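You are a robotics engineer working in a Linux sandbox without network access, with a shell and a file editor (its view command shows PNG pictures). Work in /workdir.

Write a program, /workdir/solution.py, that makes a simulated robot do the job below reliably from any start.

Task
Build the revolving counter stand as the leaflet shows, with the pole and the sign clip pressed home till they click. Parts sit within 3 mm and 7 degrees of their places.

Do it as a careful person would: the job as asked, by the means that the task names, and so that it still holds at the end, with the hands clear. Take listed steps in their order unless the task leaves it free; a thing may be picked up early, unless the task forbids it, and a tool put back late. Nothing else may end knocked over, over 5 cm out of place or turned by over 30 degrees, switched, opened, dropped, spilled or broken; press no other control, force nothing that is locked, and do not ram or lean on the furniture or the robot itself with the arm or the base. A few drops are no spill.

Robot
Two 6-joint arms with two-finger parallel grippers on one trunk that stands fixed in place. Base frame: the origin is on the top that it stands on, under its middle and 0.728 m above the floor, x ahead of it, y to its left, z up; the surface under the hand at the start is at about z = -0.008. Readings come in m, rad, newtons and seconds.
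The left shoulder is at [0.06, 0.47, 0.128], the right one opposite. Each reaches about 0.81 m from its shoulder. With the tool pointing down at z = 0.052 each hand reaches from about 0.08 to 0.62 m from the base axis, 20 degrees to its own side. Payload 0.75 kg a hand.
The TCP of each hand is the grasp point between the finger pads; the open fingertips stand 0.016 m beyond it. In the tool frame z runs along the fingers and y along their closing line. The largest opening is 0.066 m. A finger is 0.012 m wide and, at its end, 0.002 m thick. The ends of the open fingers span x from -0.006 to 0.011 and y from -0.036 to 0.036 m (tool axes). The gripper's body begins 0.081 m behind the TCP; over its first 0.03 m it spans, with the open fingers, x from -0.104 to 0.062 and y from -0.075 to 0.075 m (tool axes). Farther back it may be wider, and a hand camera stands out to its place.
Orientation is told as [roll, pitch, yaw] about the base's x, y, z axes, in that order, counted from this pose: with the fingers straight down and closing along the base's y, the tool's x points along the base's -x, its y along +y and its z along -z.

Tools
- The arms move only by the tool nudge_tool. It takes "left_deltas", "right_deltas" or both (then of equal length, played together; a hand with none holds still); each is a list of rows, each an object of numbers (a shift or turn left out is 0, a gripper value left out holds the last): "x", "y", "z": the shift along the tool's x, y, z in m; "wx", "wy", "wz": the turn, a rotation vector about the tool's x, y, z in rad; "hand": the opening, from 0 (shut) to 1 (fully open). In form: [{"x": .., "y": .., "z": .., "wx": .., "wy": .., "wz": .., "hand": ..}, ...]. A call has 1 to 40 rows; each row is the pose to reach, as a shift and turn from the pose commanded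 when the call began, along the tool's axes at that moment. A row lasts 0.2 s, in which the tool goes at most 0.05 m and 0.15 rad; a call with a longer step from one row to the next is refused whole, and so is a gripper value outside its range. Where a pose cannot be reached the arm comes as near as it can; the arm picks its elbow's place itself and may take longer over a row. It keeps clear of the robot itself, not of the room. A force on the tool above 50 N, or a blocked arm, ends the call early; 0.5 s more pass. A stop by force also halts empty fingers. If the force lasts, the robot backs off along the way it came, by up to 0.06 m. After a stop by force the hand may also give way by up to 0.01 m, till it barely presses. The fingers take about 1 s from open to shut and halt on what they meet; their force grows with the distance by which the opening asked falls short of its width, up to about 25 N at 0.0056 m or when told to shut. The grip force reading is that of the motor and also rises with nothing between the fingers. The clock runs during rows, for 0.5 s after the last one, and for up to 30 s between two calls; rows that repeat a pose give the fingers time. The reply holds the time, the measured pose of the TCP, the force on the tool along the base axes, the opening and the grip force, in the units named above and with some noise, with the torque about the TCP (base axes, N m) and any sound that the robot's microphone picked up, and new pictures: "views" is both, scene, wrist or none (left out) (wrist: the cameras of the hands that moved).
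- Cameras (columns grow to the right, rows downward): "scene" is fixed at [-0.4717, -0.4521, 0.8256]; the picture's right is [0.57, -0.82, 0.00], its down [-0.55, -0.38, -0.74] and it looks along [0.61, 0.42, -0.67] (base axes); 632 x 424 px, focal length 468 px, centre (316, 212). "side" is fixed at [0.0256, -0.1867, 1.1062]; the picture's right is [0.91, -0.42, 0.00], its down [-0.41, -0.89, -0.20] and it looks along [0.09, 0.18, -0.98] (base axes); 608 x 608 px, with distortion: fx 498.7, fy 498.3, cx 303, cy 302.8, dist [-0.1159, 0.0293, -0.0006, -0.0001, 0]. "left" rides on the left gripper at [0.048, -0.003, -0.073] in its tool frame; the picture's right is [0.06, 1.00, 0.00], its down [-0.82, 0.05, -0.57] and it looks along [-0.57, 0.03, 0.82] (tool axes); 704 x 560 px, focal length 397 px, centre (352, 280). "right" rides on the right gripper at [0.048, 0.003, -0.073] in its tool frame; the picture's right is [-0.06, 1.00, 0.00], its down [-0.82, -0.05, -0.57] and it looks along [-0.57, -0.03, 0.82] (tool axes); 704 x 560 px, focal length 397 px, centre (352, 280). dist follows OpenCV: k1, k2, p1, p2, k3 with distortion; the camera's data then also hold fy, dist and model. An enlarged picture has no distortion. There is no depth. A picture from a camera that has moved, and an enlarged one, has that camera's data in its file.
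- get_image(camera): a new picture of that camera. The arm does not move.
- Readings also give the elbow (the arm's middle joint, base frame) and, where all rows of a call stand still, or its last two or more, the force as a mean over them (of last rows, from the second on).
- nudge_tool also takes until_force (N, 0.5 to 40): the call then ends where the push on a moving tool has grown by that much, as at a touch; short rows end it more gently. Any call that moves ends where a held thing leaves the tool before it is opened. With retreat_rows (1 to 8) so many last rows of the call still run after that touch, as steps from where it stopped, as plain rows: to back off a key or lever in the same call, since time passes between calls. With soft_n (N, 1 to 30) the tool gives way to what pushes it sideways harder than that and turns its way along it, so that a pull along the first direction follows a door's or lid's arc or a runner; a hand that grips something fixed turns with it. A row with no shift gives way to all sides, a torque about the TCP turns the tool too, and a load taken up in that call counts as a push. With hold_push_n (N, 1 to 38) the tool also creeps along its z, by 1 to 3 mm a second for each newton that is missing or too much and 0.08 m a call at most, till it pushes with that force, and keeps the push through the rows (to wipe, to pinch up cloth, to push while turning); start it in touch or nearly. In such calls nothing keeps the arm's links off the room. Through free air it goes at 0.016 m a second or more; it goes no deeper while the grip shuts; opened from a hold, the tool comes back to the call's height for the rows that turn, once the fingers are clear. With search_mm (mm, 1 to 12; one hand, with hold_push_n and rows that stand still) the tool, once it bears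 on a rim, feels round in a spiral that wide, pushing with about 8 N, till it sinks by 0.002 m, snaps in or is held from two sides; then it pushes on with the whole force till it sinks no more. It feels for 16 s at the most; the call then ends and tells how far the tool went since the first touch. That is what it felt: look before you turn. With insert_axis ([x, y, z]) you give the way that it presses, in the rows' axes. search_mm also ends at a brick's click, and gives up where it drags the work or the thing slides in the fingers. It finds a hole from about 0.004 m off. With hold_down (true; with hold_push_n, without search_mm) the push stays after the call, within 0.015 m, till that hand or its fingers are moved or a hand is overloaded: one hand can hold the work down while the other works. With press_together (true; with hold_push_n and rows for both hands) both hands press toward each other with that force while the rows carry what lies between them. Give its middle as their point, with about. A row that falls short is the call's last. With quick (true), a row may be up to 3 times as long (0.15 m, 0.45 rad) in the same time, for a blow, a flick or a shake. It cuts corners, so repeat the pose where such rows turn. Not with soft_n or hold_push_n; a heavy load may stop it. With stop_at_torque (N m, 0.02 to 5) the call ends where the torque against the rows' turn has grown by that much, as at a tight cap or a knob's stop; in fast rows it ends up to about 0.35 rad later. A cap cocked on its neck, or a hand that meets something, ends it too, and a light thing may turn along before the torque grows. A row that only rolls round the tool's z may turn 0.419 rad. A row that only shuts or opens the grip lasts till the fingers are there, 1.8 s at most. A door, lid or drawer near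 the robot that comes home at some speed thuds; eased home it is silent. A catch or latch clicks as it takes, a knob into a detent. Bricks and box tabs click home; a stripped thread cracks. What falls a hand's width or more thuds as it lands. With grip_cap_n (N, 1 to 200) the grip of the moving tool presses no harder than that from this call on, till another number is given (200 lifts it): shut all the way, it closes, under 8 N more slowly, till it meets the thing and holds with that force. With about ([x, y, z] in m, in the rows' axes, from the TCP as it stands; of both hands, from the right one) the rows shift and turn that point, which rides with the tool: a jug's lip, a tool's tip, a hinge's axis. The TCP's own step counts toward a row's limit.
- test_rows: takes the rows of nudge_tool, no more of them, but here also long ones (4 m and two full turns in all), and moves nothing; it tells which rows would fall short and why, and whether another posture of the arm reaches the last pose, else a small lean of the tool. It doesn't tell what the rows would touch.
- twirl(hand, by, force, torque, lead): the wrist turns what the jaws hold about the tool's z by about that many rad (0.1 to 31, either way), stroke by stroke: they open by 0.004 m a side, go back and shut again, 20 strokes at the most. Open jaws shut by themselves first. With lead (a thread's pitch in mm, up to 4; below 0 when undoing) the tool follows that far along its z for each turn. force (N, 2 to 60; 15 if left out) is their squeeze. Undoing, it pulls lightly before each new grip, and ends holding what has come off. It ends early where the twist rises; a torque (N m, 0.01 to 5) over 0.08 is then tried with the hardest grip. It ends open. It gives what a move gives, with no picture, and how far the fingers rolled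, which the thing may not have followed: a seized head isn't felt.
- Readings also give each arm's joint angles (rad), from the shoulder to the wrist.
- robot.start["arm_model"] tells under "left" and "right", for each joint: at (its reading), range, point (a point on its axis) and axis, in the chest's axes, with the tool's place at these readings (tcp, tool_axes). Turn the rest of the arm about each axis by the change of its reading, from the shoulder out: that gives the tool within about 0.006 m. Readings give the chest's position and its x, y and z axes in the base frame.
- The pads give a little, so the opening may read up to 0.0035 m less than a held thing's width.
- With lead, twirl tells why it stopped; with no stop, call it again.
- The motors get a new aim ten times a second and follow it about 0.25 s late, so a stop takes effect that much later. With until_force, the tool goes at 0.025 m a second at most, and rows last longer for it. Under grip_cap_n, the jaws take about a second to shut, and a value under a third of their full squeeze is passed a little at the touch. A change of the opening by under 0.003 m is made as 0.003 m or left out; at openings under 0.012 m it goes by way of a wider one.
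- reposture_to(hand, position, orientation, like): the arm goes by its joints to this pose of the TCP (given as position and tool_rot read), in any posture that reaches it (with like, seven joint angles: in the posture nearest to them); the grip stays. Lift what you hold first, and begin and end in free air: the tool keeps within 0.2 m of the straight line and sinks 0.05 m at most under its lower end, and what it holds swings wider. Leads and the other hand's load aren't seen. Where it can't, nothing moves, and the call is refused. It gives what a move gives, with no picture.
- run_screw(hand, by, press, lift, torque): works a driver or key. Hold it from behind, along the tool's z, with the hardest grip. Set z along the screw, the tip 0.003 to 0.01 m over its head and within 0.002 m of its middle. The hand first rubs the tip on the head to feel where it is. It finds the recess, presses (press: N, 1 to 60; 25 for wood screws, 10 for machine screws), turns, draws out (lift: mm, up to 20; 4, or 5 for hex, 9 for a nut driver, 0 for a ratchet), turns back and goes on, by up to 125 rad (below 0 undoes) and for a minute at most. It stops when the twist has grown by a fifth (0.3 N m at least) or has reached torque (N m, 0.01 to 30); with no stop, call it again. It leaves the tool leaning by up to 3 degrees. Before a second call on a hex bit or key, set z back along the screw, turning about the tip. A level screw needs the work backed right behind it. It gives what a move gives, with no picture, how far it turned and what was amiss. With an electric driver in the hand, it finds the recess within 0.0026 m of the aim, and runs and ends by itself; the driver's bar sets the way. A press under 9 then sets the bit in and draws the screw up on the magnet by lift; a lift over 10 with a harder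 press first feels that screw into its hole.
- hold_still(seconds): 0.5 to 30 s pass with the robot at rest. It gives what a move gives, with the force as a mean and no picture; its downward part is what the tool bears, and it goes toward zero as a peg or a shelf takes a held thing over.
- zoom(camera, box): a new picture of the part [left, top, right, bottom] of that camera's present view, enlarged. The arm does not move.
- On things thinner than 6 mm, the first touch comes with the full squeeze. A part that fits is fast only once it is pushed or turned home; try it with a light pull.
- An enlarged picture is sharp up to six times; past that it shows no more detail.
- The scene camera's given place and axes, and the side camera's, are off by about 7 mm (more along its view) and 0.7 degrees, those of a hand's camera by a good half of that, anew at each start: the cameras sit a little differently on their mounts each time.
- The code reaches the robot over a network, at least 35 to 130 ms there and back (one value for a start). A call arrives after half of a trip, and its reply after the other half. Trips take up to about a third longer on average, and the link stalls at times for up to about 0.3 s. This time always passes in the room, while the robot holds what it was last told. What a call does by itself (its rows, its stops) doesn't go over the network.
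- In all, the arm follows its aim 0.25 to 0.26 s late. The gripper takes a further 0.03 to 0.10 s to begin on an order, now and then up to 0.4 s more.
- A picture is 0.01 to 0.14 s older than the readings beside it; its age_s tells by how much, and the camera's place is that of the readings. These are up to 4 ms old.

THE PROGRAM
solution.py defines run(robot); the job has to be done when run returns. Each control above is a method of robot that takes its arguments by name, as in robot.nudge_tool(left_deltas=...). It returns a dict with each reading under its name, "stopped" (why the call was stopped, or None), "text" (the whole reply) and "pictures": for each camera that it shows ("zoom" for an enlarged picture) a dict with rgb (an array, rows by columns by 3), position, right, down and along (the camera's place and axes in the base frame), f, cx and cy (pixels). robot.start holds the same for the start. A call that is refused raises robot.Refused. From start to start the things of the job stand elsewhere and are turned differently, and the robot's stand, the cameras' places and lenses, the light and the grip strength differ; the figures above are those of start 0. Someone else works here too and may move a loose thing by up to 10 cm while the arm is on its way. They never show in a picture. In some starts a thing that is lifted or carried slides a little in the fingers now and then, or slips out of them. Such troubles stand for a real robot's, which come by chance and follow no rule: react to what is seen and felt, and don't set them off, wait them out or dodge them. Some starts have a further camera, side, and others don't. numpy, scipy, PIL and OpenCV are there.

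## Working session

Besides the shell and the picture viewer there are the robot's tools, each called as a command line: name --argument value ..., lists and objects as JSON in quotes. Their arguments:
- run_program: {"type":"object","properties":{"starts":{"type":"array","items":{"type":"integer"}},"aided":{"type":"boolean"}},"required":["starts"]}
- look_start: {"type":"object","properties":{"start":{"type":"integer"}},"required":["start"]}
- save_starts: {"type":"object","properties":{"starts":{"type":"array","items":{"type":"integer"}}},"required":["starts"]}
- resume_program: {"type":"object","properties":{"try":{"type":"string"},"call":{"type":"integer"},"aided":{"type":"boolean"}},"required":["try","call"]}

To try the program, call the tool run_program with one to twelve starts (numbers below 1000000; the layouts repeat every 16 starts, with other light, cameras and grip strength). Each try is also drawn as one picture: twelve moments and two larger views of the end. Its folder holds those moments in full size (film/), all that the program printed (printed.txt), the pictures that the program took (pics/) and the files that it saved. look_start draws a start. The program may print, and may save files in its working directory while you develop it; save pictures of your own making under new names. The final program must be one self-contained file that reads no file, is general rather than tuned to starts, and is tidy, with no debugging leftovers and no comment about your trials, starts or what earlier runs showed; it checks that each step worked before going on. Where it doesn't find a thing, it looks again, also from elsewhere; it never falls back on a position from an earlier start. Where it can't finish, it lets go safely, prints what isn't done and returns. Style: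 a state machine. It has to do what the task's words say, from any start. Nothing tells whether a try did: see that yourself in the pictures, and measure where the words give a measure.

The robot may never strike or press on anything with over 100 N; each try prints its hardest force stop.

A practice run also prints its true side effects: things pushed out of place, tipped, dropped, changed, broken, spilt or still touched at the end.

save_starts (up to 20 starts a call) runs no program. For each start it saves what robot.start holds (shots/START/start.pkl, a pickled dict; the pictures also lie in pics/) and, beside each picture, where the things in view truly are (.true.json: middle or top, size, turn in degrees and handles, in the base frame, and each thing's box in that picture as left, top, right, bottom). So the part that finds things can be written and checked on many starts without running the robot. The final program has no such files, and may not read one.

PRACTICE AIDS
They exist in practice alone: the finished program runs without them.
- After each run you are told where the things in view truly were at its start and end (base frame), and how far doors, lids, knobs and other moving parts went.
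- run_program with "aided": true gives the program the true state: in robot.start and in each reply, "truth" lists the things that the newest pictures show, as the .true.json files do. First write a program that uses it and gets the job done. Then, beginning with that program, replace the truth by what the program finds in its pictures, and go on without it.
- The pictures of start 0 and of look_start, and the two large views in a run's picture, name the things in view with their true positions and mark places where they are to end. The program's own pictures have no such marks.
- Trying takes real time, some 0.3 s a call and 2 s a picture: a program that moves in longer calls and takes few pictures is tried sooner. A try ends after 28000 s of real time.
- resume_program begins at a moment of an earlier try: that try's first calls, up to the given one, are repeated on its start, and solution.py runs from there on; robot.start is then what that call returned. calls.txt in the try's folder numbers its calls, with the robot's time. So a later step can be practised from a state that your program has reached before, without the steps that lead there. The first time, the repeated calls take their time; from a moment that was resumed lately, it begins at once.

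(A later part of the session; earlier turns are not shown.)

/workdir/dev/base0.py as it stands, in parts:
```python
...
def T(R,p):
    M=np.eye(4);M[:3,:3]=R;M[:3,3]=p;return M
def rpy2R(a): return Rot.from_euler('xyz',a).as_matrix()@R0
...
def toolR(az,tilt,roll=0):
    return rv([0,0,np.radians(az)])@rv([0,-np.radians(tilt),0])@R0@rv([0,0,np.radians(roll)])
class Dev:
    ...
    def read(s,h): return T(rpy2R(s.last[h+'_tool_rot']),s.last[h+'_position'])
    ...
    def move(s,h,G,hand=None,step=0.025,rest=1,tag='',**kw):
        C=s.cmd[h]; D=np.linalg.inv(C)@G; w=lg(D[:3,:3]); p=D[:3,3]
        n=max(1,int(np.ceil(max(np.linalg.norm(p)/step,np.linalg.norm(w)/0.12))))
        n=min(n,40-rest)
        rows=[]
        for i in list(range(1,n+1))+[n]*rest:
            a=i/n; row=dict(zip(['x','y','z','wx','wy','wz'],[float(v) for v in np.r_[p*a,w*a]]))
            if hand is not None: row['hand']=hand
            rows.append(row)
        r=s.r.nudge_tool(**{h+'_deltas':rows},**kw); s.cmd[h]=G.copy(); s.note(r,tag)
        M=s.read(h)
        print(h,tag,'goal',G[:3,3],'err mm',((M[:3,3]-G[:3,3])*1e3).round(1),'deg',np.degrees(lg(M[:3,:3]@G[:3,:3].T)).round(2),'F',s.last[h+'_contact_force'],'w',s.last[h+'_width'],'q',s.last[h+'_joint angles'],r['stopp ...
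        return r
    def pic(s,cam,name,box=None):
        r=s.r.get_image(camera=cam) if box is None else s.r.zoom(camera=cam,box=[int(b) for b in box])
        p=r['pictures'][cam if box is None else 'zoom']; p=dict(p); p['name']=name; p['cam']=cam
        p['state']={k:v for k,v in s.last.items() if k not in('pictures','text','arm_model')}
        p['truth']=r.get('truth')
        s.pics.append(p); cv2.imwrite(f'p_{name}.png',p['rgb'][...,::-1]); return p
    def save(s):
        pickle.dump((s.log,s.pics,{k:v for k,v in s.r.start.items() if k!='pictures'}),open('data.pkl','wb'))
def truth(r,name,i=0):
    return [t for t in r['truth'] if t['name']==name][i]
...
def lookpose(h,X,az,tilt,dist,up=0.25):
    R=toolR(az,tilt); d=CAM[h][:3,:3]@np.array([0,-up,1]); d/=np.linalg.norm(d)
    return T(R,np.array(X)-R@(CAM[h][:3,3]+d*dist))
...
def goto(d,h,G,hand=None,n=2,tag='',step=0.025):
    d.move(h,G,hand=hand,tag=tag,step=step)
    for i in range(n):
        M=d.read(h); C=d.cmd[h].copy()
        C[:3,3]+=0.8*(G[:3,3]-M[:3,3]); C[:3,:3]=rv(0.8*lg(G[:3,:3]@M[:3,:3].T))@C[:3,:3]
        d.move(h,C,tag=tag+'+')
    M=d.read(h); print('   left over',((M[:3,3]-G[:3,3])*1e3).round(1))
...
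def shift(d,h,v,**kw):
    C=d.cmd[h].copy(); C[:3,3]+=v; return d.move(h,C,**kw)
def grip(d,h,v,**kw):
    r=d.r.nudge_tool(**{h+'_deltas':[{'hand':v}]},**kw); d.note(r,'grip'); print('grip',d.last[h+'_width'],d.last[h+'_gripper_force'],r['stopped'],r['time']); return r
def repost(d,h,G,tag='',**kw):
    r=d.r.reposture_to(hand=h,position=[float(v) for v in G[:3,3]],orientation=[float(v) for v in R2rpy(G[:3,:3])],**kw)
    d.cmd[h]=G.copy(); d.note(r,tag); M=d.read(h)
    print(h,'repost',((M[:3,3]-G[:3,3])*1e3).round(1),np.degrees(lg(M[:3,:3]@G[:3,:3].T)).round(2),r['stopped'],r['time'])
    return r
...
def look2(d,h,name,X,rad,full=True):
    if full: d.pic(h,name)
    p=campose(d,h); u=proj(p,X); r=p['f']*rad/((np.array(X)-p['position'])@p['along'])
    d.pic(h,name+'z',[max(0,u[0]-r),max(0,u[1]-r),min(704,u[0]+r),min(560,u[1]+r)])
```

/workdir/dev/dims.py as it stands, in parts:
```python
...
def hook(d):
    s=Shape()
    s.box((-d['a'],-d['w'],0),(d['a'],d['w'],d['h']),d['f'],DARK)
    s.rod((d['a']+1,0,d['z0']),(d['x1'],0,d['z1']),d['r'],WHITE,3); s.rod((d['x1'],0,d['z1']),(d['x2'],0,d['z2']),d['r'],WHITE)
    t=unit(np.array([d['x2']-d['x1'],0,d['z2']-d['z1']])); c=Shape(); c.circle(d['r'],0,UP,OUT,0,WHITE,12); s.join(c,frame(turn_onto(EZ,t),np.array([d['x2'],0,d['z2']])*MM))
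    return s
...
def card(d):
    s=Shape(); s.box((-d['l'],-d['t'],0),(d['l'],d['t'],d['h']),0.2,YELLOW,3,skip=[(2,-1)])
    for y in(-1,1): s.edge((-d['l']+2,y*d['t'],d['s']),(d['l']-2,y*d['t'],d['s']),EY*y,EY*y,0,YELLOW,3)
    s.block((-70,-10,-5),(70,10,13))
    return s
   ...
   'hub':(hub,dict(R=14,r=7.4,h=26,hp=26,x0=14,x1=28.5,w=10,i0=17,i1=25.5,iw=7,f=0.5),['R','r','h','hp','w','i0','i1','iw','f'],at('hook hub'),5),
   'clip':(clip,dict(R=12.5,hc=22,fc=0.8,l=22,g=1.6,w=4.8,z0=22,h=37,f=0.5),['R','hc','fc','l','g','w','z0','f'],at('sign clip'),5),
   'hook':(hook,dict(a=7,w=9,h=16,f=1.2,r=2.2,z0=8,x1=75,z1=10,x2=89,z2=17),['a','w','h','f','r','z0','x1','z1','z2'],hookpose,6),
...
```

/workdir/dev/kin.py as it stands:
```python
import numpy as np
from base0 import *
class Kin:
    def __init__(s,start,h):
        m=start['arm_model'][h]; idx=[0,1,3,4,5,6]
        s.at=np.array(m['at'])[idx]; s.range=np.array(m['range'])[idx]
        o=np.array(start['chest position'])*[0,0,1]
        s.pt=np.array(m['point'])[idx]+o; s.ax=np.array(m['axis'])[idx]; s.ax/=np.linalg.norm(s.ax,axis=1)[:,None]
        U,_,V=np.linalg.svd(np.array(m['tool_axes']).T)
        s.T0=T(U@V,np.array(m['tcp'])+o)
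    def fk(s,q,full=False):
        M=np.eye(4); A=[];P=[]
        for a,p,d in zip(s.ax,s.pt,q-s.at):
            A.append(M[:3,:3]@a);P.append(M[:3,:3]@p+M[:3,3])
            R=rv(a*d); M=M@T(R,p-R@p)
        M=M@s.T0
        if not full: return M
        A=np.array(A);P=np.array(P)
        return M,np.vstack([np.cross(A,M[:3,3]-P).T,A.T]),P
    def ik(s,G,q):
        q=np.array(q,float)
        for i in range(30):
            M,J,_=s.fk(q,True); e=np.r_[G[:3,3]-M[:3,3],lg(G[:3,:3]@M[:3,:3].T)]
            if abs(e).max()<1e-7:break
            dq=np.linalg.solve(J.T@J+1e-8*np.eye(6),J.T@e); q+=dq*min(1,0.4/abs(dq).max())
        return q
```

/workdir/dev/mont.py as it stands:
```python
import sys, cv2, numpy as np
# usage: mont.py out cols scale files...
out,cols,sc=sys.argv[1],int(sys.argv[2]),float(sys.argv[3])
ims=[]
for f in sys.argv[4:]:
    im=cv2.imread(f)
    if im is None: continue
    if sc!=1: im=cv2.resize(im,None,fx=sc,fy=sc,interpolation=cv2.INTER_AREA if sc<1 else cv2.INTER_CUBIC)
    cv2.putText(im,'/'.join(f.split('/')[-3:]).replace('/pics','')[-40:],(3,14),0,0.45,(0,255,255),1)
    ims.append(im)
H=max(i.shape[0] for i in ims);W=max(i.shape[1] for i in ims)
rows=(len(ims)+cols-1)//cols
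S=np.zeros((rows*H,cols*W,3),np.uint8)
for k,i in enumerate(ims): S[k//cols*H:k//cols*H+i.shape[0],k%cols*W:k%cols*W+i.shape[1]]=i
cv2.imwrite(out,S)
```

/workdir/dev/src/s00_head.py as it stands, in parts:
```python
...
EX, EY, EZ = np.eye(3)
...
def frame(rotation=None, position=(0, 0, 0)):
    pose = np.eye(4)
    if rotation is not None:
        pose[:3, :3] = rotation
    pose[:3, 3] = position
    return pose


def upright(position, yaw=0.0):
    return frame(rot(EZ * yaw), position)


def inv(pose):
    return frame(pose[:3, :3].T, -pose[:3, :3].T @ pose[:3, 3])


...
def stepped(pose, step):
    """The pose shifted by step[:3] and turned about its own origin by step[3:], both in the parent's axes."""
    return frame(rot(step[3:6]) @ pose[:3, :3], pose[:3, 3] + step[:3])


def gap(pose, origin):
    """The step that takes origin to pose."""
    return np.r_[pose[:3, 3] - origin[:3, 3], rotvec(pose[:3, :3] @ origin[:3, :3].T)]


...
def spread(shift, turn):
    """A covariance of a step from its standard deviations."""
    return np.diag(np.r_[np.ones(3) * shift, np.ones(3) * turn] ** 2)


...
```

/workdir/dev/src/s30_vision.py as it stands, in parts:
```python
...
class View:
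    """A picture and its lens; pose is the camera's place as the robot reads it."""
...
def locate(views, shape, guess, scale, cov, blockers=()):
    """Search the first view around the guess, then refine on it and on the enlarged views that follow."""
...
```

View /workdir/dev/m.png

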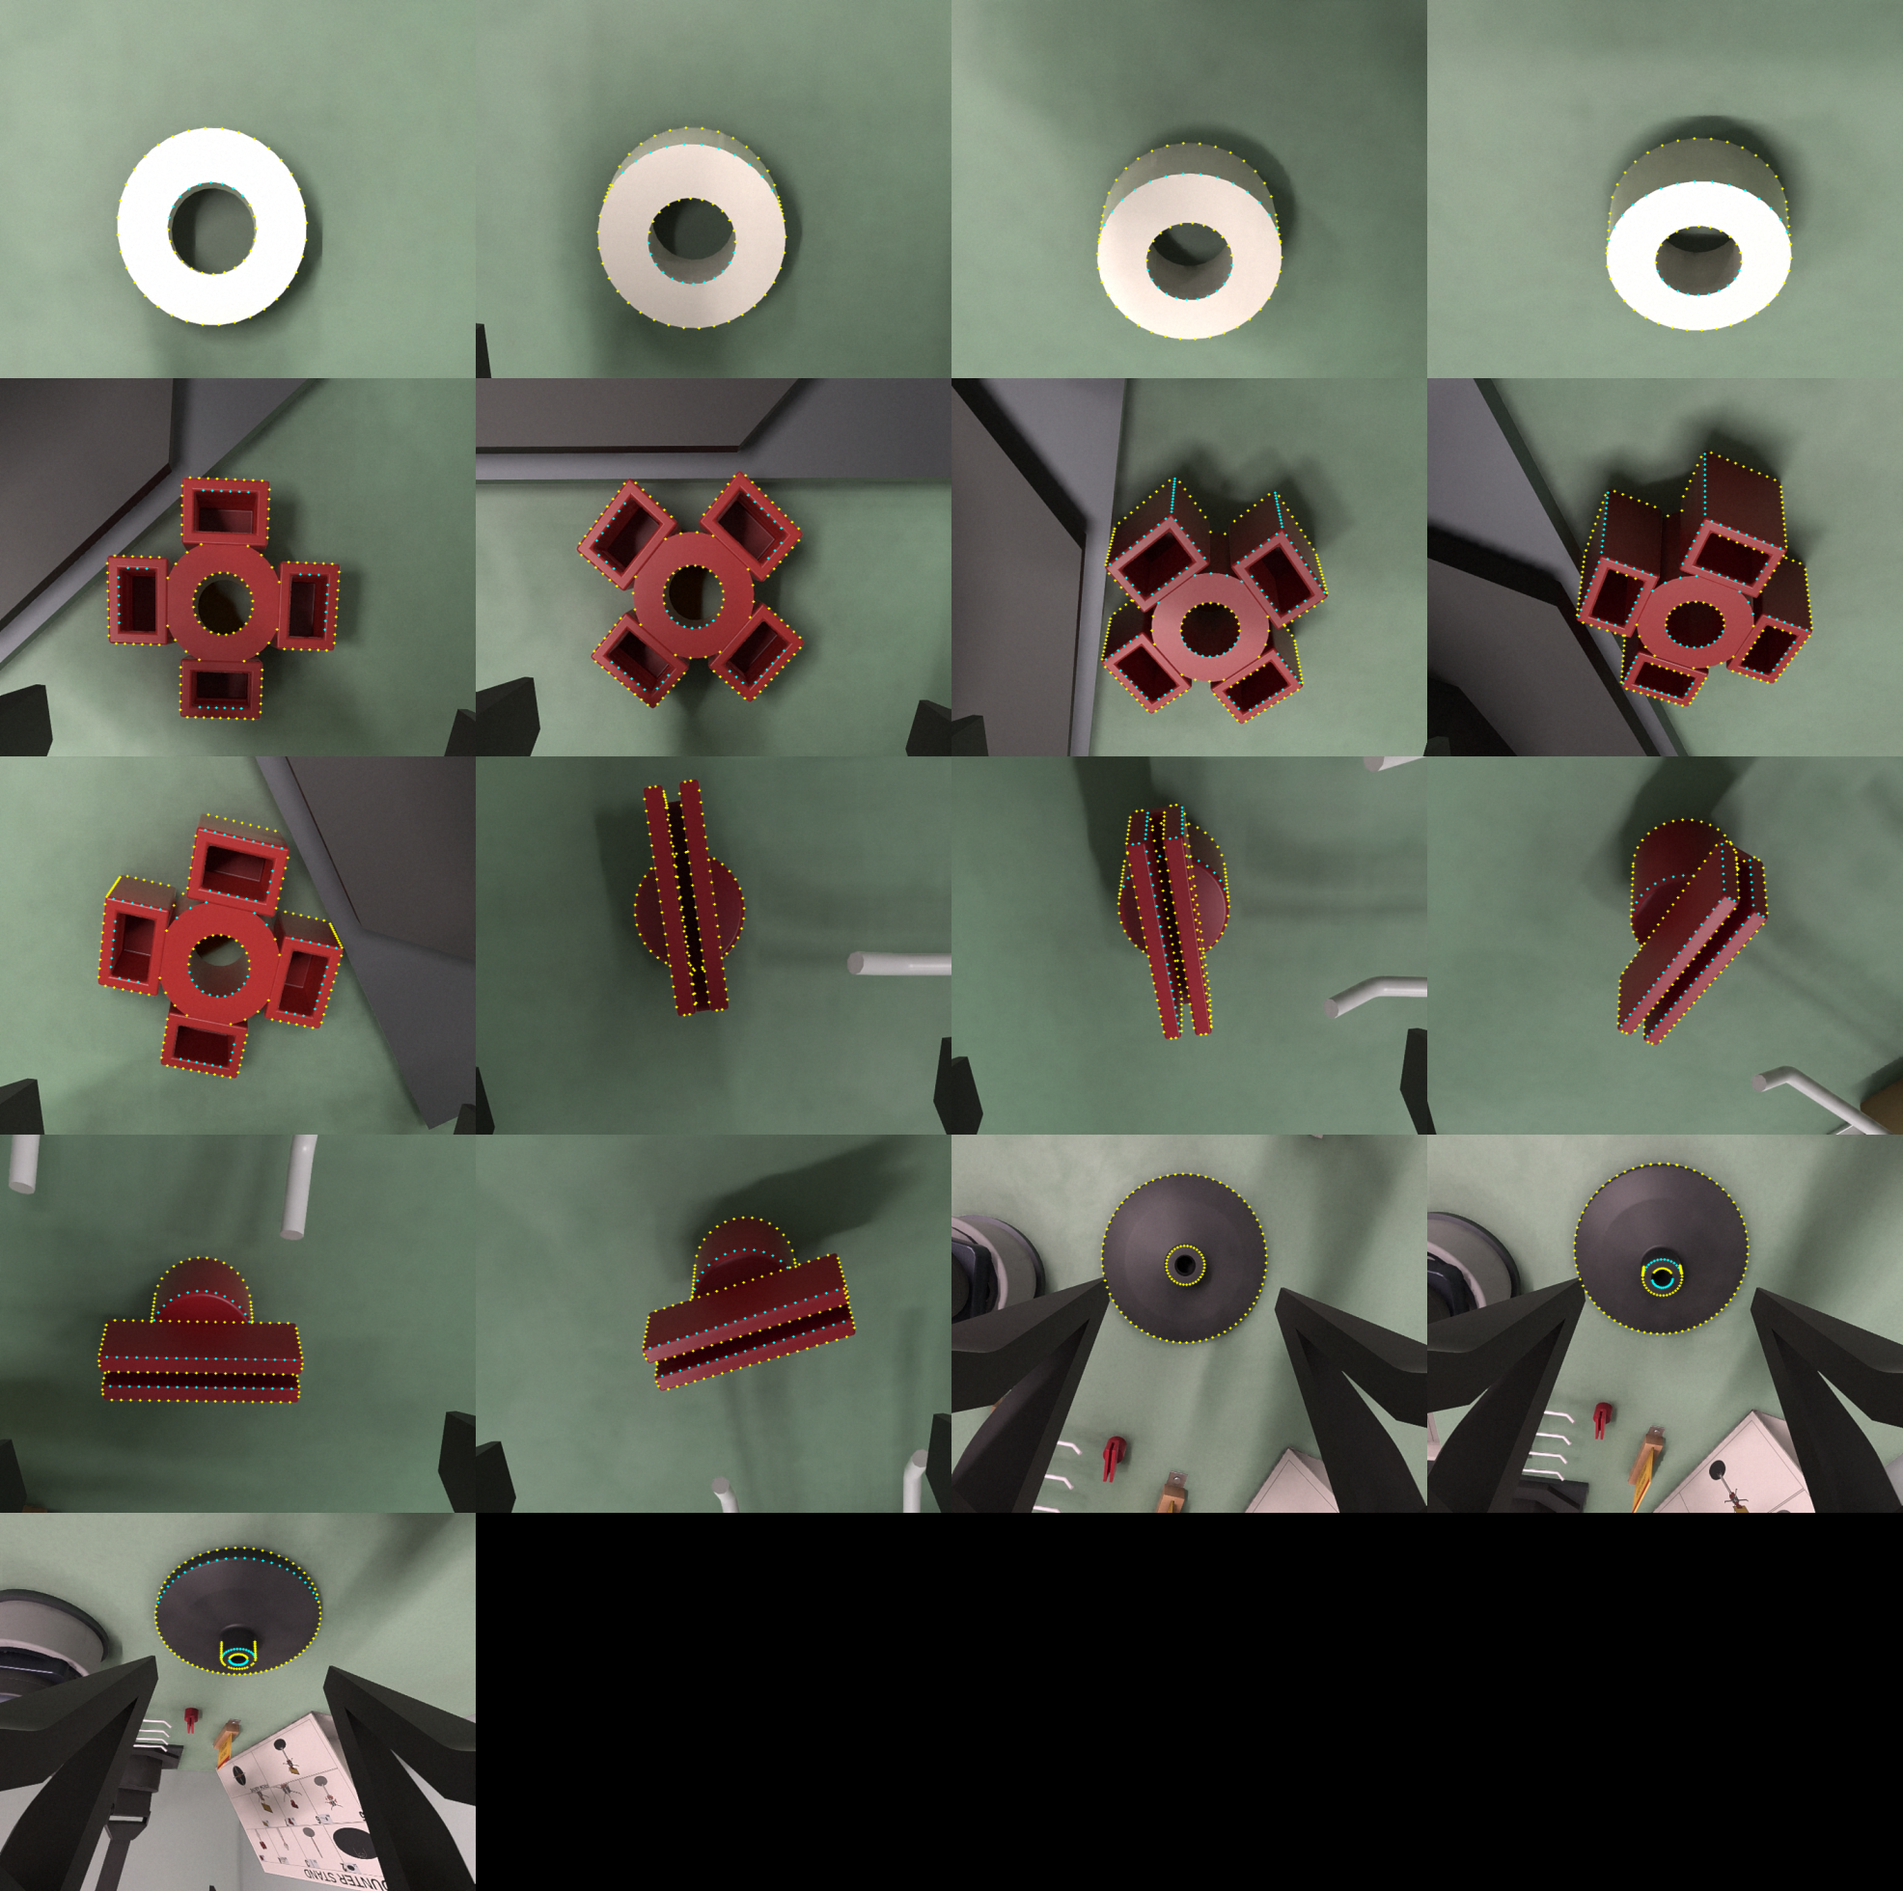

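```bash
cd /workdir/dev; sed -i "s/dict(R=12.5,hc=22,fc=0.8,l=22,g=1.6,w=4.8,z0=22,h=37,f=0.5)/dict(R=12.5,hc=22,fc=0.8,l=22,g=1.55,w=5.5,z0=20,h=37,f=0.7)/; s/\['R','hc','fc','l','g','w','z0','f'\]/['R','hc','fc','h','g','w','z0','f']/" dims.py; python3 dims.py clip hook card; python3 - <<'E'
import cv2,numpy as np
im=cv2.imread('m.png'); h,w=392,493
cv2.imwrite('m.png',np.vstack([np.hstack([im[r*h:(r+1)*h,c*w:(c+1)*w] for r,c in row]) for row in [[(0,1),(0,2),(1,1)],[(1,3),(2,3),(3,0)]]]))
E
cd ../runs/006_start0; python3 ../../dev/mont.py ../../dev/m2.png 3 0.9 p_fr1.png p_fr0.3.png p_fr0.png
```

```text
clip 0 0.84 138; clip 1 0.75 217; clip 2 0.86 190; clip 3 0.91 166; clip 4 0.88 169; 
clip {'R': (12.47, 0.02), 'hc': (20.25, 0.33), 'fc': (1.12, 0.21), 'h': (37.69, 0.21), 'g': (1.53, 0.01), 'w': (5.47, 0.01), 'z0': (20.03, 0.19), 'f': (0.83, 0.05)} [0.88 0.8  0.91 0.92 0.89]
   cam err mm [-2.4  2.8  5.6] deg [1.4 1.3 1.9]  seen at [ 5.9 -7.5 -5. ] tilt [-1.3  1.4]
   cam err mm [-1.6  0.8  5.1] deg [ 1.5 -0.1  1.9]  seen at [ 3.6 -5.1 -6.7] tilt [0.1 1.5]
   cam err mm [2.5 1.2 4. ] deg [ 1.8 -1.   1.5]  seen at [-3.  -4.  -5.4] tilt [1.  1.8]
   cam err mm [-8.2  2.4  5.7] deg [ 1.  -0.1  2.2]  seen at [ 8.  -8.  -5.9] tilt [0.1 1. ]
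   cam err mm [1.4 4.1 5.4] deg [1.8 0.3 1.7]  seen at [-0.4 -7.2 -5.9] tilt [-0.3  1.8]
hook 0 0.82 111; hook 1 0.73 111; hook 2 0.75 122; hook 3 0.83 101; hook 4 0.73 110; hook 5 0.87 102; 
hook {'a': (6.94, 0.03), 'w': (8.83, 0.02), 'h': (17.96, 0.15), 'f': (1.64, 0.09), 'r': (2.21, 0.01), 'z0': (9.23, 0.17), 'x1': (77.2, 0.21), 'z1': (7.46, 0.38), 'z2': (16.23, 0.39)} [0.9  0.85 0.9  0.87 0.73 0.9 ]
   cam err mm [-1.5  6.6  6.9] deg [ 1.9 -1.7  1.7]  seen at [-2.9 -6.2 -1.7] tilt [1.8 1.9]
   cam err mm [-9.3  8.7  7.3] deg [ 0.3 -2.   2.3]  seen at [ 2.6 -5.8 -4.1] tilt [2.  0.2]
   cam err mm [-7.6 -0.3  4.1] deg [ 2.5 -1.4  2.2]  seen at [ 5.  -5.  -4.3] tilt [1.4 2.5]
   cam err mm [-14.1   3.1   2.6] deg [ 1.3 -2.   2.1]  seen at [ 7.4 -6.3 -1.8] tilt [2.1 1.2]
   cam err mm [-4.1 -7.7  3.6] deg [4.4 1.  2.7]  seen at [ 9.2 -7.  -6.6] tilt [-0.9  4.4]
   cam err mm [-12.6   4.2   0.9] deg [ 1.1 -1.5  2.3]  seen at [ 7.5 -8.8 -1.6] tilt [1.5 1. ]
card 0 0.88 141; card 1 0.88 124; card 2 0.84 72; 
card {'t': (1.26, 0.01), 's': (56.77, 0.08)} [0.89 0.82 0.93]
   cam err mm [26.7  0.6 23. ] deg [ 1.8 10.6  2.5]  seen at [ 16.3 -12.1  -4.4] tilt [-10.5   2. ]
   cam err mm [23.2 33.5  5.3] deg [-6.4  7.8  0.3]  seen at [ 8.  -8.2  3.2] tilt [-7.7 -6.3]
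   cam err mm [  5.9 -89.1 -38.5] deg [28.7  1.7  2.9]  seen at [  3.9 -21.    5.2] tilt [-0.9 27.6]
```

View /workdir/dev/m.png

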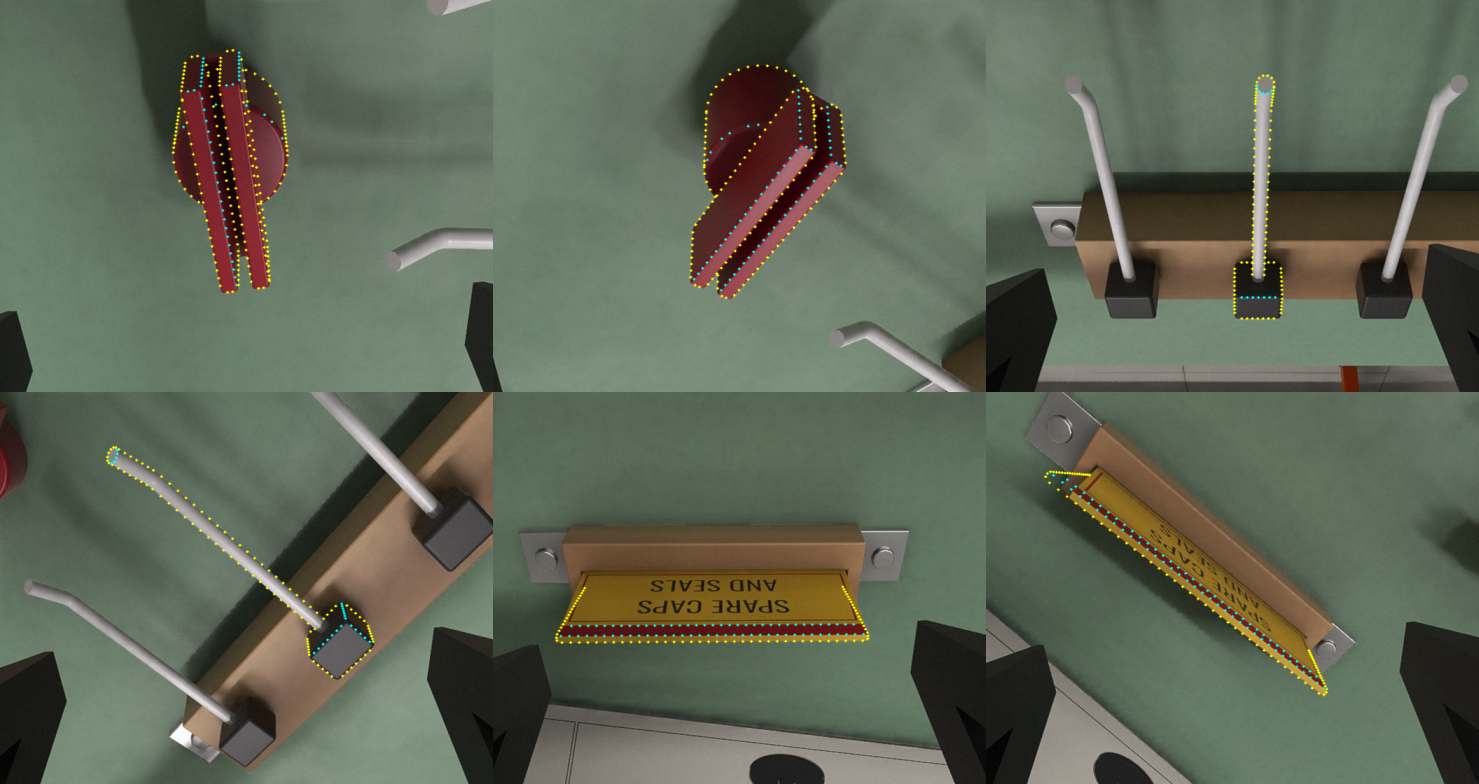

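View /workdir/dev/m2.png

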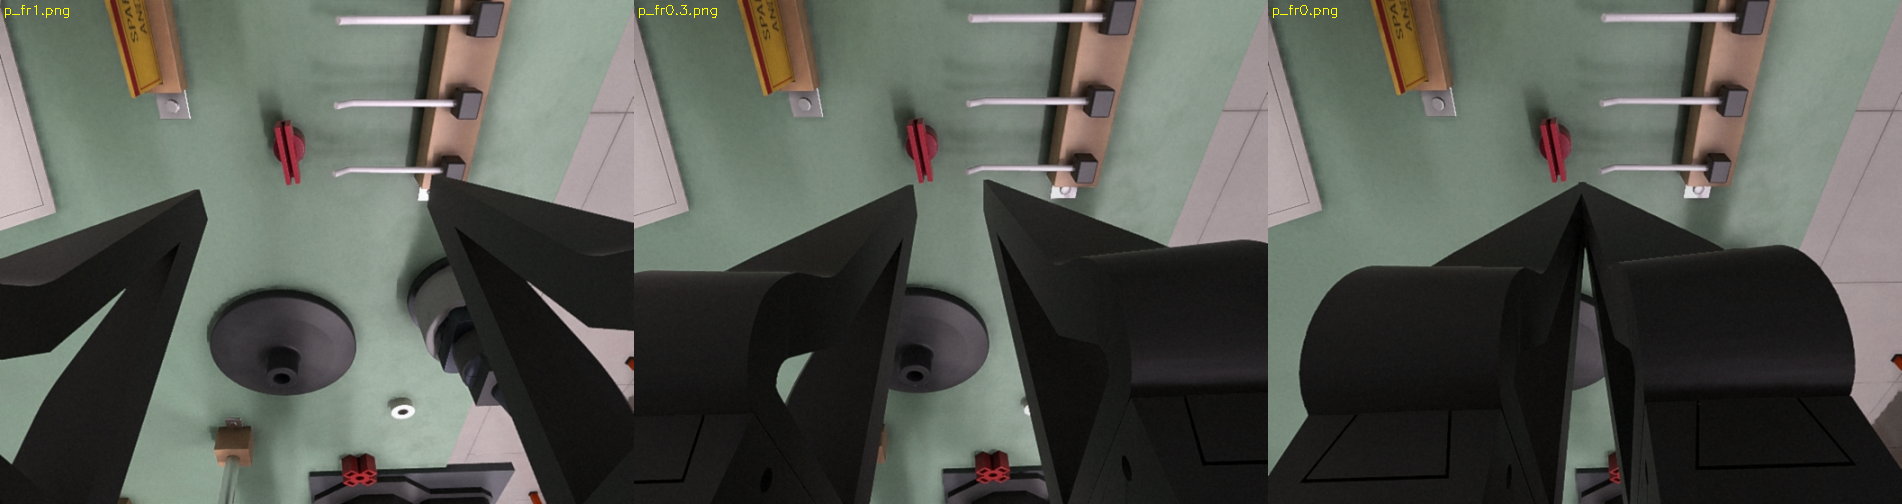

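```bash
cd /workdir; sed -i "s/        print(h,tag,'goal'/        if VERB or r['stopped']: print(h,tag,'goal'/; s/^R0=/VERB=0\nR0=/; s/M=d.read(h); print('   left over.*/pass/" dev/base0.py
cat > dev/e4.py <<'E'
def run(robot):
    d=Dev(robot); s=robot.start
    foot=np.array(truth(s,'cast stand foot')['centre']); pole=np.array(truth(s,'stand pole')['centre'])
    hub=np.array(truth(s,'hook hub')['centre'])
    clip=truth(s,'sign clip'); card=truth(s,'sign card'); hook=truth(s,'display hook',1)
    L,R='left','right'
    repost(d,R,T(toolR(60,0),[0.2,-0.25,0.28]))
    repost(d,L,T(toolR(-60,0),[0.15,0.3,0.33]))
    P=np.array([0.17,-0.07,0.2])
    d.move(L,T(toolR(-80,40),[0.14,0.12,0.3]))
    d.move(L,lookpose(L,P-[0,0,0.015],-80,75,0.27,0.37))
    def show(name,azs,rad,off=0.015):
        for az in azs:
            goto(d,R,T(toolR(az,0),P),n=1); d.pic(L,f'{name}{az}'); look2(d,L,f'{name}{az}',P-[0,0,off],rad,False)
    def pick(X,az,w):
        d.move(R,T(toolR(az,0),X+[0,0,0.1]),hand=w); goto(d,R,T(toolR(az,0),X+[0,0,0.04]),n=1); goto(d,R,T(toolR(az,0),X)); grip(d,R,0); shift(d,R,[0,0,0.08],step=0.01)
    def drop(X,az):
        d.move(R,T(toolR(az,0),X+[0,0,0.05])); d.move(R,T(toolR(az,0),X)); grip(d,R,1); shift(d,R,[0,0,0.08])
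    X=np.array(clip['centre'])+[0,0,0.018]; pick(X,clip['yaw']+180,0.7); show('clip',[10,100],0.04,0.02)
    goto(d,R,T(toolR(100,75),P),n=1); look2(d,L,'clipunder',P+[0,0.025,-0.01],0.04)
    drop(np.array([0.25,-0.1,0.1]),90)
    X=np.array(hook['centre'])+[-0.037,0,0.018]; pick(X,0,0.55); show('hook',[10,100],0.035,0.02); goto(d,R,T(toolR(10,0),P),n=1); look2(d,L,'hookside',P+[0.04,0.007,-0.015],0.065,False)
    drop(np.array([0.17,-0.1,0.1]),90)
    X=np.array(card['centre'])+[0,0,0.03]; pick(X,90,0.7); show('card',[10,100,190],0.07,0.035)
    d.pic(R,'cardheld')
    drop(np.array([0.18,-0.2,0.12]),90)
    grip(d,R,0.3)
    for az in [10,55,100,190]:
        goto(d,R,T(toolR(az,0),P-[0,0,0.04]),n=1); look2(d,L,f'fing{az}',P+[0,0,0.02],0.11,False)
    d.move(R,T(toolR(60,0),[0.2,-0.25,0.28]))
    d.move(L,T(toolR(-90,0),[0.1,0.2,0.25]))
    rng=np.random.default_rng(0)
    for i in range(24):
        az=rng.uniform(-200,-80); ti=rng.uniform(-10,35); di=rng.uniform(0.19,0.27)
        if az>-140: ti=rng.uniform(-25,5)
        G=lookpose(L,hub,az,ti,di,0.35)
        if G[0,3]>0.13: continue
        r=d.move(L,G)
        if r['stopped']: d.cmd[L]=d.read(L)
        look2(d,L,f'cal{i}',hub,0.05,False)
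        if i%4==0:
            shift(d,L,[0,0,0.03]); shift(d,L,[0,0,-0.03]); look2(d,L,f'cal{i}d',hub,0.05,False)
            shift(d,L,[0.02,0,-0.02]); shift(d,L,[-0.02,0,0.02]); look2(d,L,f'cal{i}u',hub,0.05,False)
    d.save()
E
cat dev/base0.py dev/e4.py > solution.py
```

```text
(no output)
```

run_program --starts '[0]' --aided true

```text
start 0: the program ran to its end; ended at 200 s after 151 calls; force stops 0; side effects: none; picture: runs/007_start0/film.png
truly, at the start (base frame, m): cast stand foot middle [0.186, 0.063, 0.016], turned -113.0 degrees; bearing ring middle [0.041, 0.188, -0.002], turned -108.0 degrees; hook hub middle [0.092, 0.336, 0.005], turned -42.0 degrees; display hook middle [0.087, -0.149, 0.016], turned -1.0 degrees; display hook middle [0.086, -0.194, 0.016], turned -1.0 degrees; display hook middle [0.085, -0.24, 0.016], turned -1.0 degrees; display hook middle [0.084, -0.285, 0.016], turned -1.0 degrees; sign card middle [0.244, -0.26, 0.028], turned -91.0 degrees; stand pole middle [0.266, 0.249, 0.115], turned -91.0 degrees; sign clip middle [0.164, -0.162, 0.01], turned -83.0 degrees; leaflet middle [0.423, -0.351, 0.134], turned -101.0 degrees; carton of carded spares middle [0.552, 0.533, 0.042], turned -95.0 degrees
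truly, at the end (base frame, m): cast stand foot middle [0.186, 0.063, 0.016], turned -113.0 degrees; bearing ring middle [0.041, 0.188, -0.002], turned -108.0 degrees; hook hub middle [0.092, 0.336, 0.005], turned -42.0 degrees; display hook middle [0.088, -0.149, 0.016], turned -1.0 degrees; display hook middle [0.149, -0.063, -0.002], turned 139.0 degrees; display hook middle [0.085, -0.24, 0.016], turned -1.0 degrees; display hook middle [0.084, -0.285, 0.016], turned -1.0 degrees; sign card middle [0.162, -0.201, -0.006], turned -94.0 degrees; stand pole middle [0.266, 0.249, 0.115], turned -91.0 degrees; sign clip middle [0.127, -0.112, 0.004], turned -97.0 degrees; leaflet middle [0.423, -0.351, 0.134], turned -101.0 degrees
right repost [ 2.   2.8 -5.3] [-1.24  0.72 -0.53] None 2.0
left repost [ 3.2 -4.7 -3.8] [0.75 0.31 0.58] None 3.3
grip 0.0095 24.8 None 17.1
grip 0.0658 0.1 None 40.0
grip 0.0161 25.4 None 52.2
grip 0.0655 0.1 None 74.7
grip 0.0018 25.4 None 86.0
grip 0.0661 0.1 None 109.6
grip 0.0196 0.0 None 112.6
```

```bash
cd /workdir; cd runs/007_start0; python3 ../../dev/mont.py ../../dev/m.png 3 0.9 p_clip*z.png p_hook*z.png p_card*z.png
```

```text
(no output)
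```

View /workdir/dev/m.png

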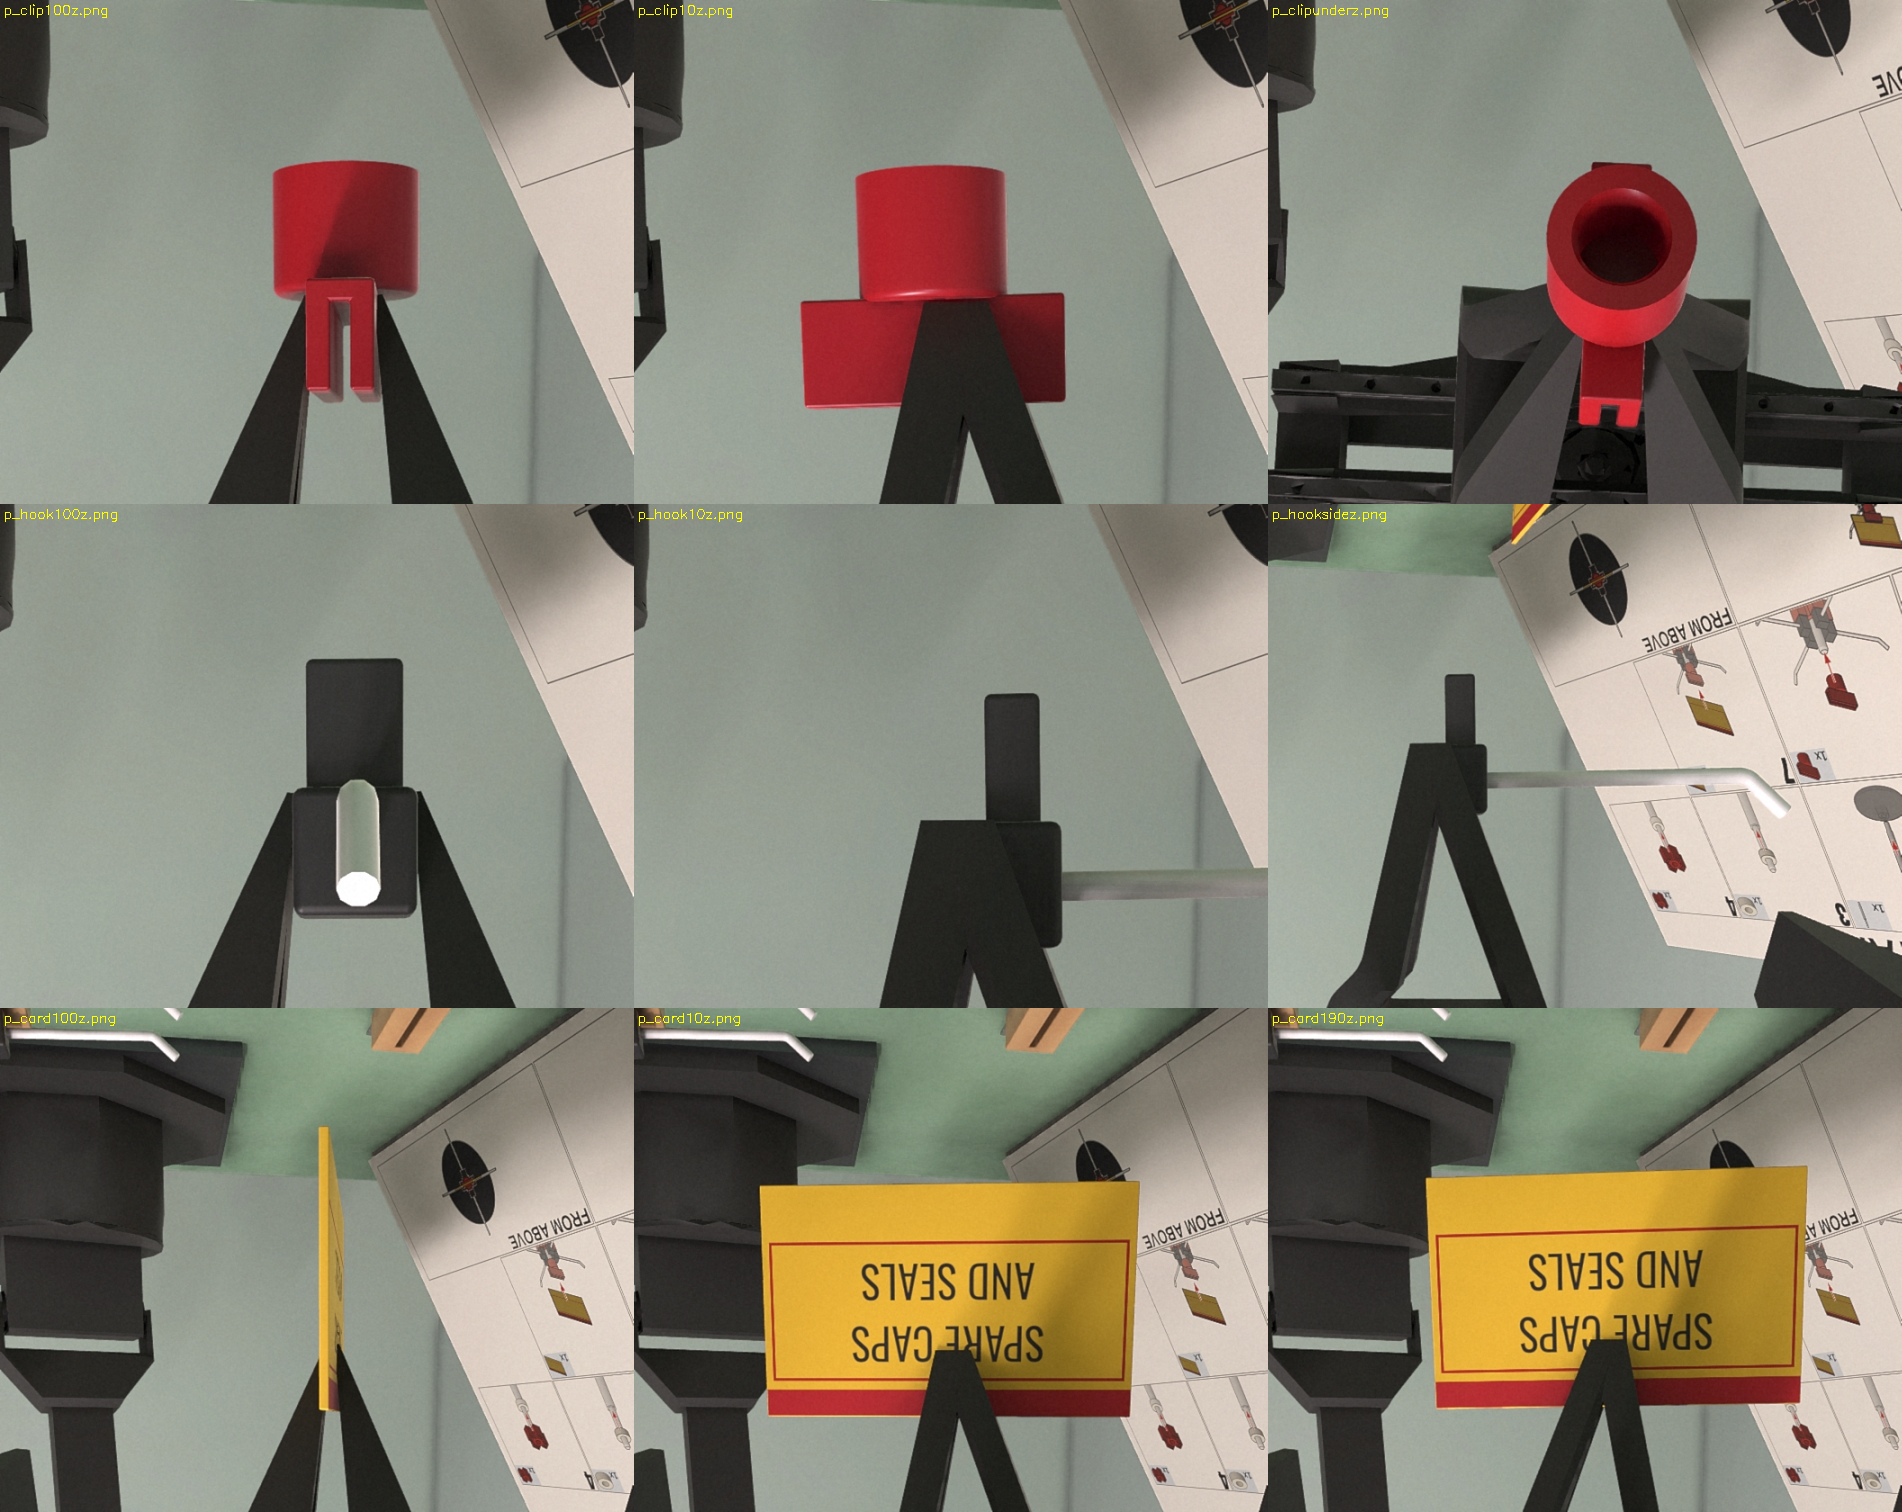

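```bash
cd /workdir/runs/007_start0; python3 ../../dev/mont.py ../../dev/m.png 4 0.7 p_fing*z.png; cd ../../dev; cat > a2.py <<'E'
from dims import *
from kin import Kin, rpy2R
HUB=dict(R=15,r=7.45,h=26,hp=26.1,x0=14,x1=28.5,w=10.4,i0=16.8,i1=25.55,iw=7.43,f=0.75)
log,pics,start=pickle.load(open('../runs/007_start0/data.pkl','rb'))
log,pics2,start=pickle.load(open('../runs/006_start0/data.pkl','rb'))
S=0.9405; W=upright([0.092,0.336,-0.0078],np.radians(-42)); k=Kin(start,'left')
data=[]
for p in [p for p in pics if p['name'].startswith('cal')]+[p for p in pics2 if p['name'].startswith('hub') and p['name'].endswith('z')]:
    v=View(p); f=locate([v,v],hub(HUB),inv(v.pose)@W,S,spread(0.006,0.04)); st=p['state']
    q=k.ik(frame(rpy2R(st['left_tool_rot']),st['left_position']),np.array(st['left_joint angles'])[[0,1,3,4,5,6]])
    mount=inv(k.fk(q))@v.pose
    data.append((p['name'],q,v.pose,f.pose,f.share,mount,f.info))
pickle.dump(data,open('cal_left.pkl','wb'))
print(np.mean([d[5] for d in data],0))
E
python3 a2.py; cat > a3.py <<'E'
from dims import *
from kin import Kin
from scipy.optimize import least_squares
log,pics2,start=pickle.load(open('../runs/006_start0/data.pkl','rb')); k=Kin(start,'left')
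data=[d for d in pickle.load(open('cal_left.pkl','rb')) if d[4]>0.8]
W=upright([0.092,0.336,-0.0078],np.radians(-42))
def grav(q):
    M,J,P=k.fk(q,True); A=J[3:].T
    cs=[(P[1]+P[2])/2,(P[2]+P[4])/2,P[4]+0.4*(M[:3,3]-P[4])]; ms=[0.8,0.8,0.9]; first=[1,2,4]
    return np.array([sum(m*np.cross(c-P[j],-9.81*EZ)@A[j] for c,m,f in zip(cs,ms,first) if j<=f) for j in range(6)])
def res(x,use):
    out=[]
    for name,q,C,seen,sh,mount,info in data:
        g=grav(q)
        qq=q+x[:6]+use[0]*x[6:12]*g*0.01
        Ct=k.fk(qq)@mount@stepped(np.eye(4),x[12:18])
        s=seen.copy(); s[:3,3]*=1+x[18]
        e=gap(Ct@s,stepped(W,np.r_[x[19:22],0,0,x[22]]))
        out.append(np.r_[e[:3]*1e3,np.degrees(e[3:])*3])
    return np.r_[np.concatenate(out),x[:6]/0.03,x[6:12]/1,x[12:15]/0.004,x[15:18]/0.007,x[18]/0.003,x[19:22]/0.0005,x[22]/0.005]
for use in [(0,),(1,)]:
    r=least_squares(res,np.zeros(23),args=(use,)); x=r.x
    print('off deg',np.degrees(x[:6]).round(2),'comp',x[6:12].round(2),'mount',(x[12:15]*1e3).round(1),np.degrees(x[15:18]).round(2),x[18:].round(4))
    E=r.fun[:6*len(data)].reshape(-1,6); print('rms',np.sqrt((E**2).mean(0))/[1,1,1,3,3,3])
for d,e in zip(data,E): print(d[0],d[1].round(2),round(d[4],2),e[:3].round(1),(e[3:]/3).round(2))
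E
python3 a3.py
```

```text
[[ 0.0603 -0.8162 -0.5747  0.0476]
 [ 0.9982  0.0494  0.0347 -0.0036]
 [ 0.     -0.5757  0.8176 -0.0721]
 [ 0.      0.      0.      1.    ]]
off deg [ 0.41  0.13 -0.47 -1.26  0.79 -1.85] comp [-0. -0.  0. -0. -0. -0.] mount [-0.7 -6.  -6.2] [-0.55 -0.07  0.07] [ 0.0009 -0.0007 -0.0003  0.      0.011 ]
rms [0.343  0.3401 0.338  0.4511 0.4905 0.0907]
off deg [ 0.27  0.67  0.16 -1.21  0.9  -1.96] comp [ 0.   -0.49 -0.4  -0.66  0.24  0.  ] mount [-1.  -6.1 -5.5] [-0.47 -0.02  0.11] [ 0.001  -0.0007 -0.0005 -0.0001  0.0113]
rms [0.3442 0.2918 0.4996 0.3797 0.4868 0.0824]
cal0z [ 1.7  -0.27  2.21 -0.14  1.74 -0.46] 0.86 [-0.  -0.7  0.7] [-0.2   0.81 -0.01]
cal0dz [ 1.71 -0.28  2.21 -0.15  1.74 -0.46] 0.85 [-0.6 -0.6  0.6] [0.02 1.09 0.07]
cal0uz [ 1.71 -0.28  2.23 -0.15  1.73 -0.46] 0.85 [-0.2 -0.4  0.9] [0.06 1.13 0.08]
cal1z [ 1.35 -0.64  2.21 -0.04  1.79 -0.44] 0.81 [ 0.5 -0.6 -0.1] [-1.11 -1.3   0.08]
cal3z [ 1.49 -0.32  2.04 -0.07  1.91 -0.23] 0.89 [ 0.2 -0.2  0.6] [0.1  0.23 0.08]
cal4z [ 1.43 -0.44  2.2  -0.05  1.76 -0.25] 0.89 [-0.1  0.   0.7] [ 0.57  0.15 -0.09]
cal4dz [ 1.43 -0.45  2.2  -0.05  1.76 -0.26] 0.89 [-0.2  0.1  0.4] [ 0.57  0.12 -0.09]
cal4uz [ 1.43 -0.45  2.21 -0.05  1.75 -0.26] 0.88 [ 0.  -0.2  0.5] [ 0.32  0.19 -0.05]
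cal5z [ 1.41 -0.67  2.2  -0.07  1.74 -2.04] 0.81 [ 0.3 -0.1 -0.1] [-0.04 -0.27  0.13]
cal8z [ 1.39 -0.64  2.18 -0.07  1.79 -1.3 ] 0.8 [ 0.1  0.2 -0.2] [-0.1  -0.29  0.11]
cal8dz [ 1.38 -0.64  2.17 -0.07  1.8  -1.31] 0.8 [ 0.2  0.2 -0.7] [-0.07 -0.34  0.19]
cal8uz [ 1.38 -0.65  2.18 -0.07  1.79 -1.31] 0.81 [ 0.1  0.2 -0.4] [-0.07 -0.35  0.11]
cal9z [ 1.21 -0.7   2.25 -0.01  1.74 -1.19] 0.81 [-0.3  0.1 -0.4] [0.02 0.04 0.01]
cal10z [ 1.4  -0.4   2.11 -0.04  1.84 -0.14] 0.87 [0.4 0.2 0.6] [ 0.89 -0.29 -0.03]
cal11z [ 1.22 -0.71  2.28 -0.    1.71 -1.03] 0.81 [-0.2  0.2 -0.3] [-0.14 -0.13  0.03]
cal16z [ 1.08 -0.57  2.29  0.06  1.66 -2.29] 0.81 [-0.2  0.1 -0.3] [ 0.03 -0.13  0.12]
cal16dz [ 1.08 -0.57  2.27  0.06  1.67 -2.3 ] 0.82 [ 0.   0.2 -0.2] [ 0.02 -0.15  0.11]
cal16uz [ 1.08 -0.55  2.29  0.06  1.66 -2.3 ] 0.82 [-0.2  0.   0. ] [ 0.06 -0.14  0.1 ]
cal18z [ 1.56 -0.47  2.05 -0.1   1.92 -0.56] 0.88 [ 0.1 -0.   0.4] [0.55 0.24 0.05]
cal22z [ 1.38 -0.49  2.1  -0.03  1.87 -0.13] 0.86 [ 0.2 -0.   0. ] [-0.5  -0.59  0.03]
cal23z [ 1.37 -0.65  2.25 -0.05  1.73 -1.01] 0.81 [-0.  -0.2 -0. ] [-0.22 -0.3   0.04]
hub0z [ 1.72 -0.32  2.46 -0.18  1.3  -0.47] 0.89 [-0.3 -0.1 -0.3] [ 0.17  0.3  -0.02]
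hub1z [ 1.42 -0.31  2.47 -0.04  1.24 -0.14] 0.9 [-0.6  0.4 -0.5] [ 0.45 -0.1  -0.06]
hub2z [ 1.04 -0.65  2.57  0.17  1.28 -1.98] 0.81 [-0.6 -0.3 -0.7] [ 0.07  0.08 -0.04]
hub3z [ 0.88 -0.31  2.39  0.22  1.44 -2.67] 0.86 [-0.8 -0.2 -0.4] [ 0.01 -0.05 -0.08]
hub4z [ 1.29 -0.67  2.6   0.    1.2   0.77] 0.85 [-0.6 -0.2 -1. ] [ 0.19 -0.26 -0.01]
```

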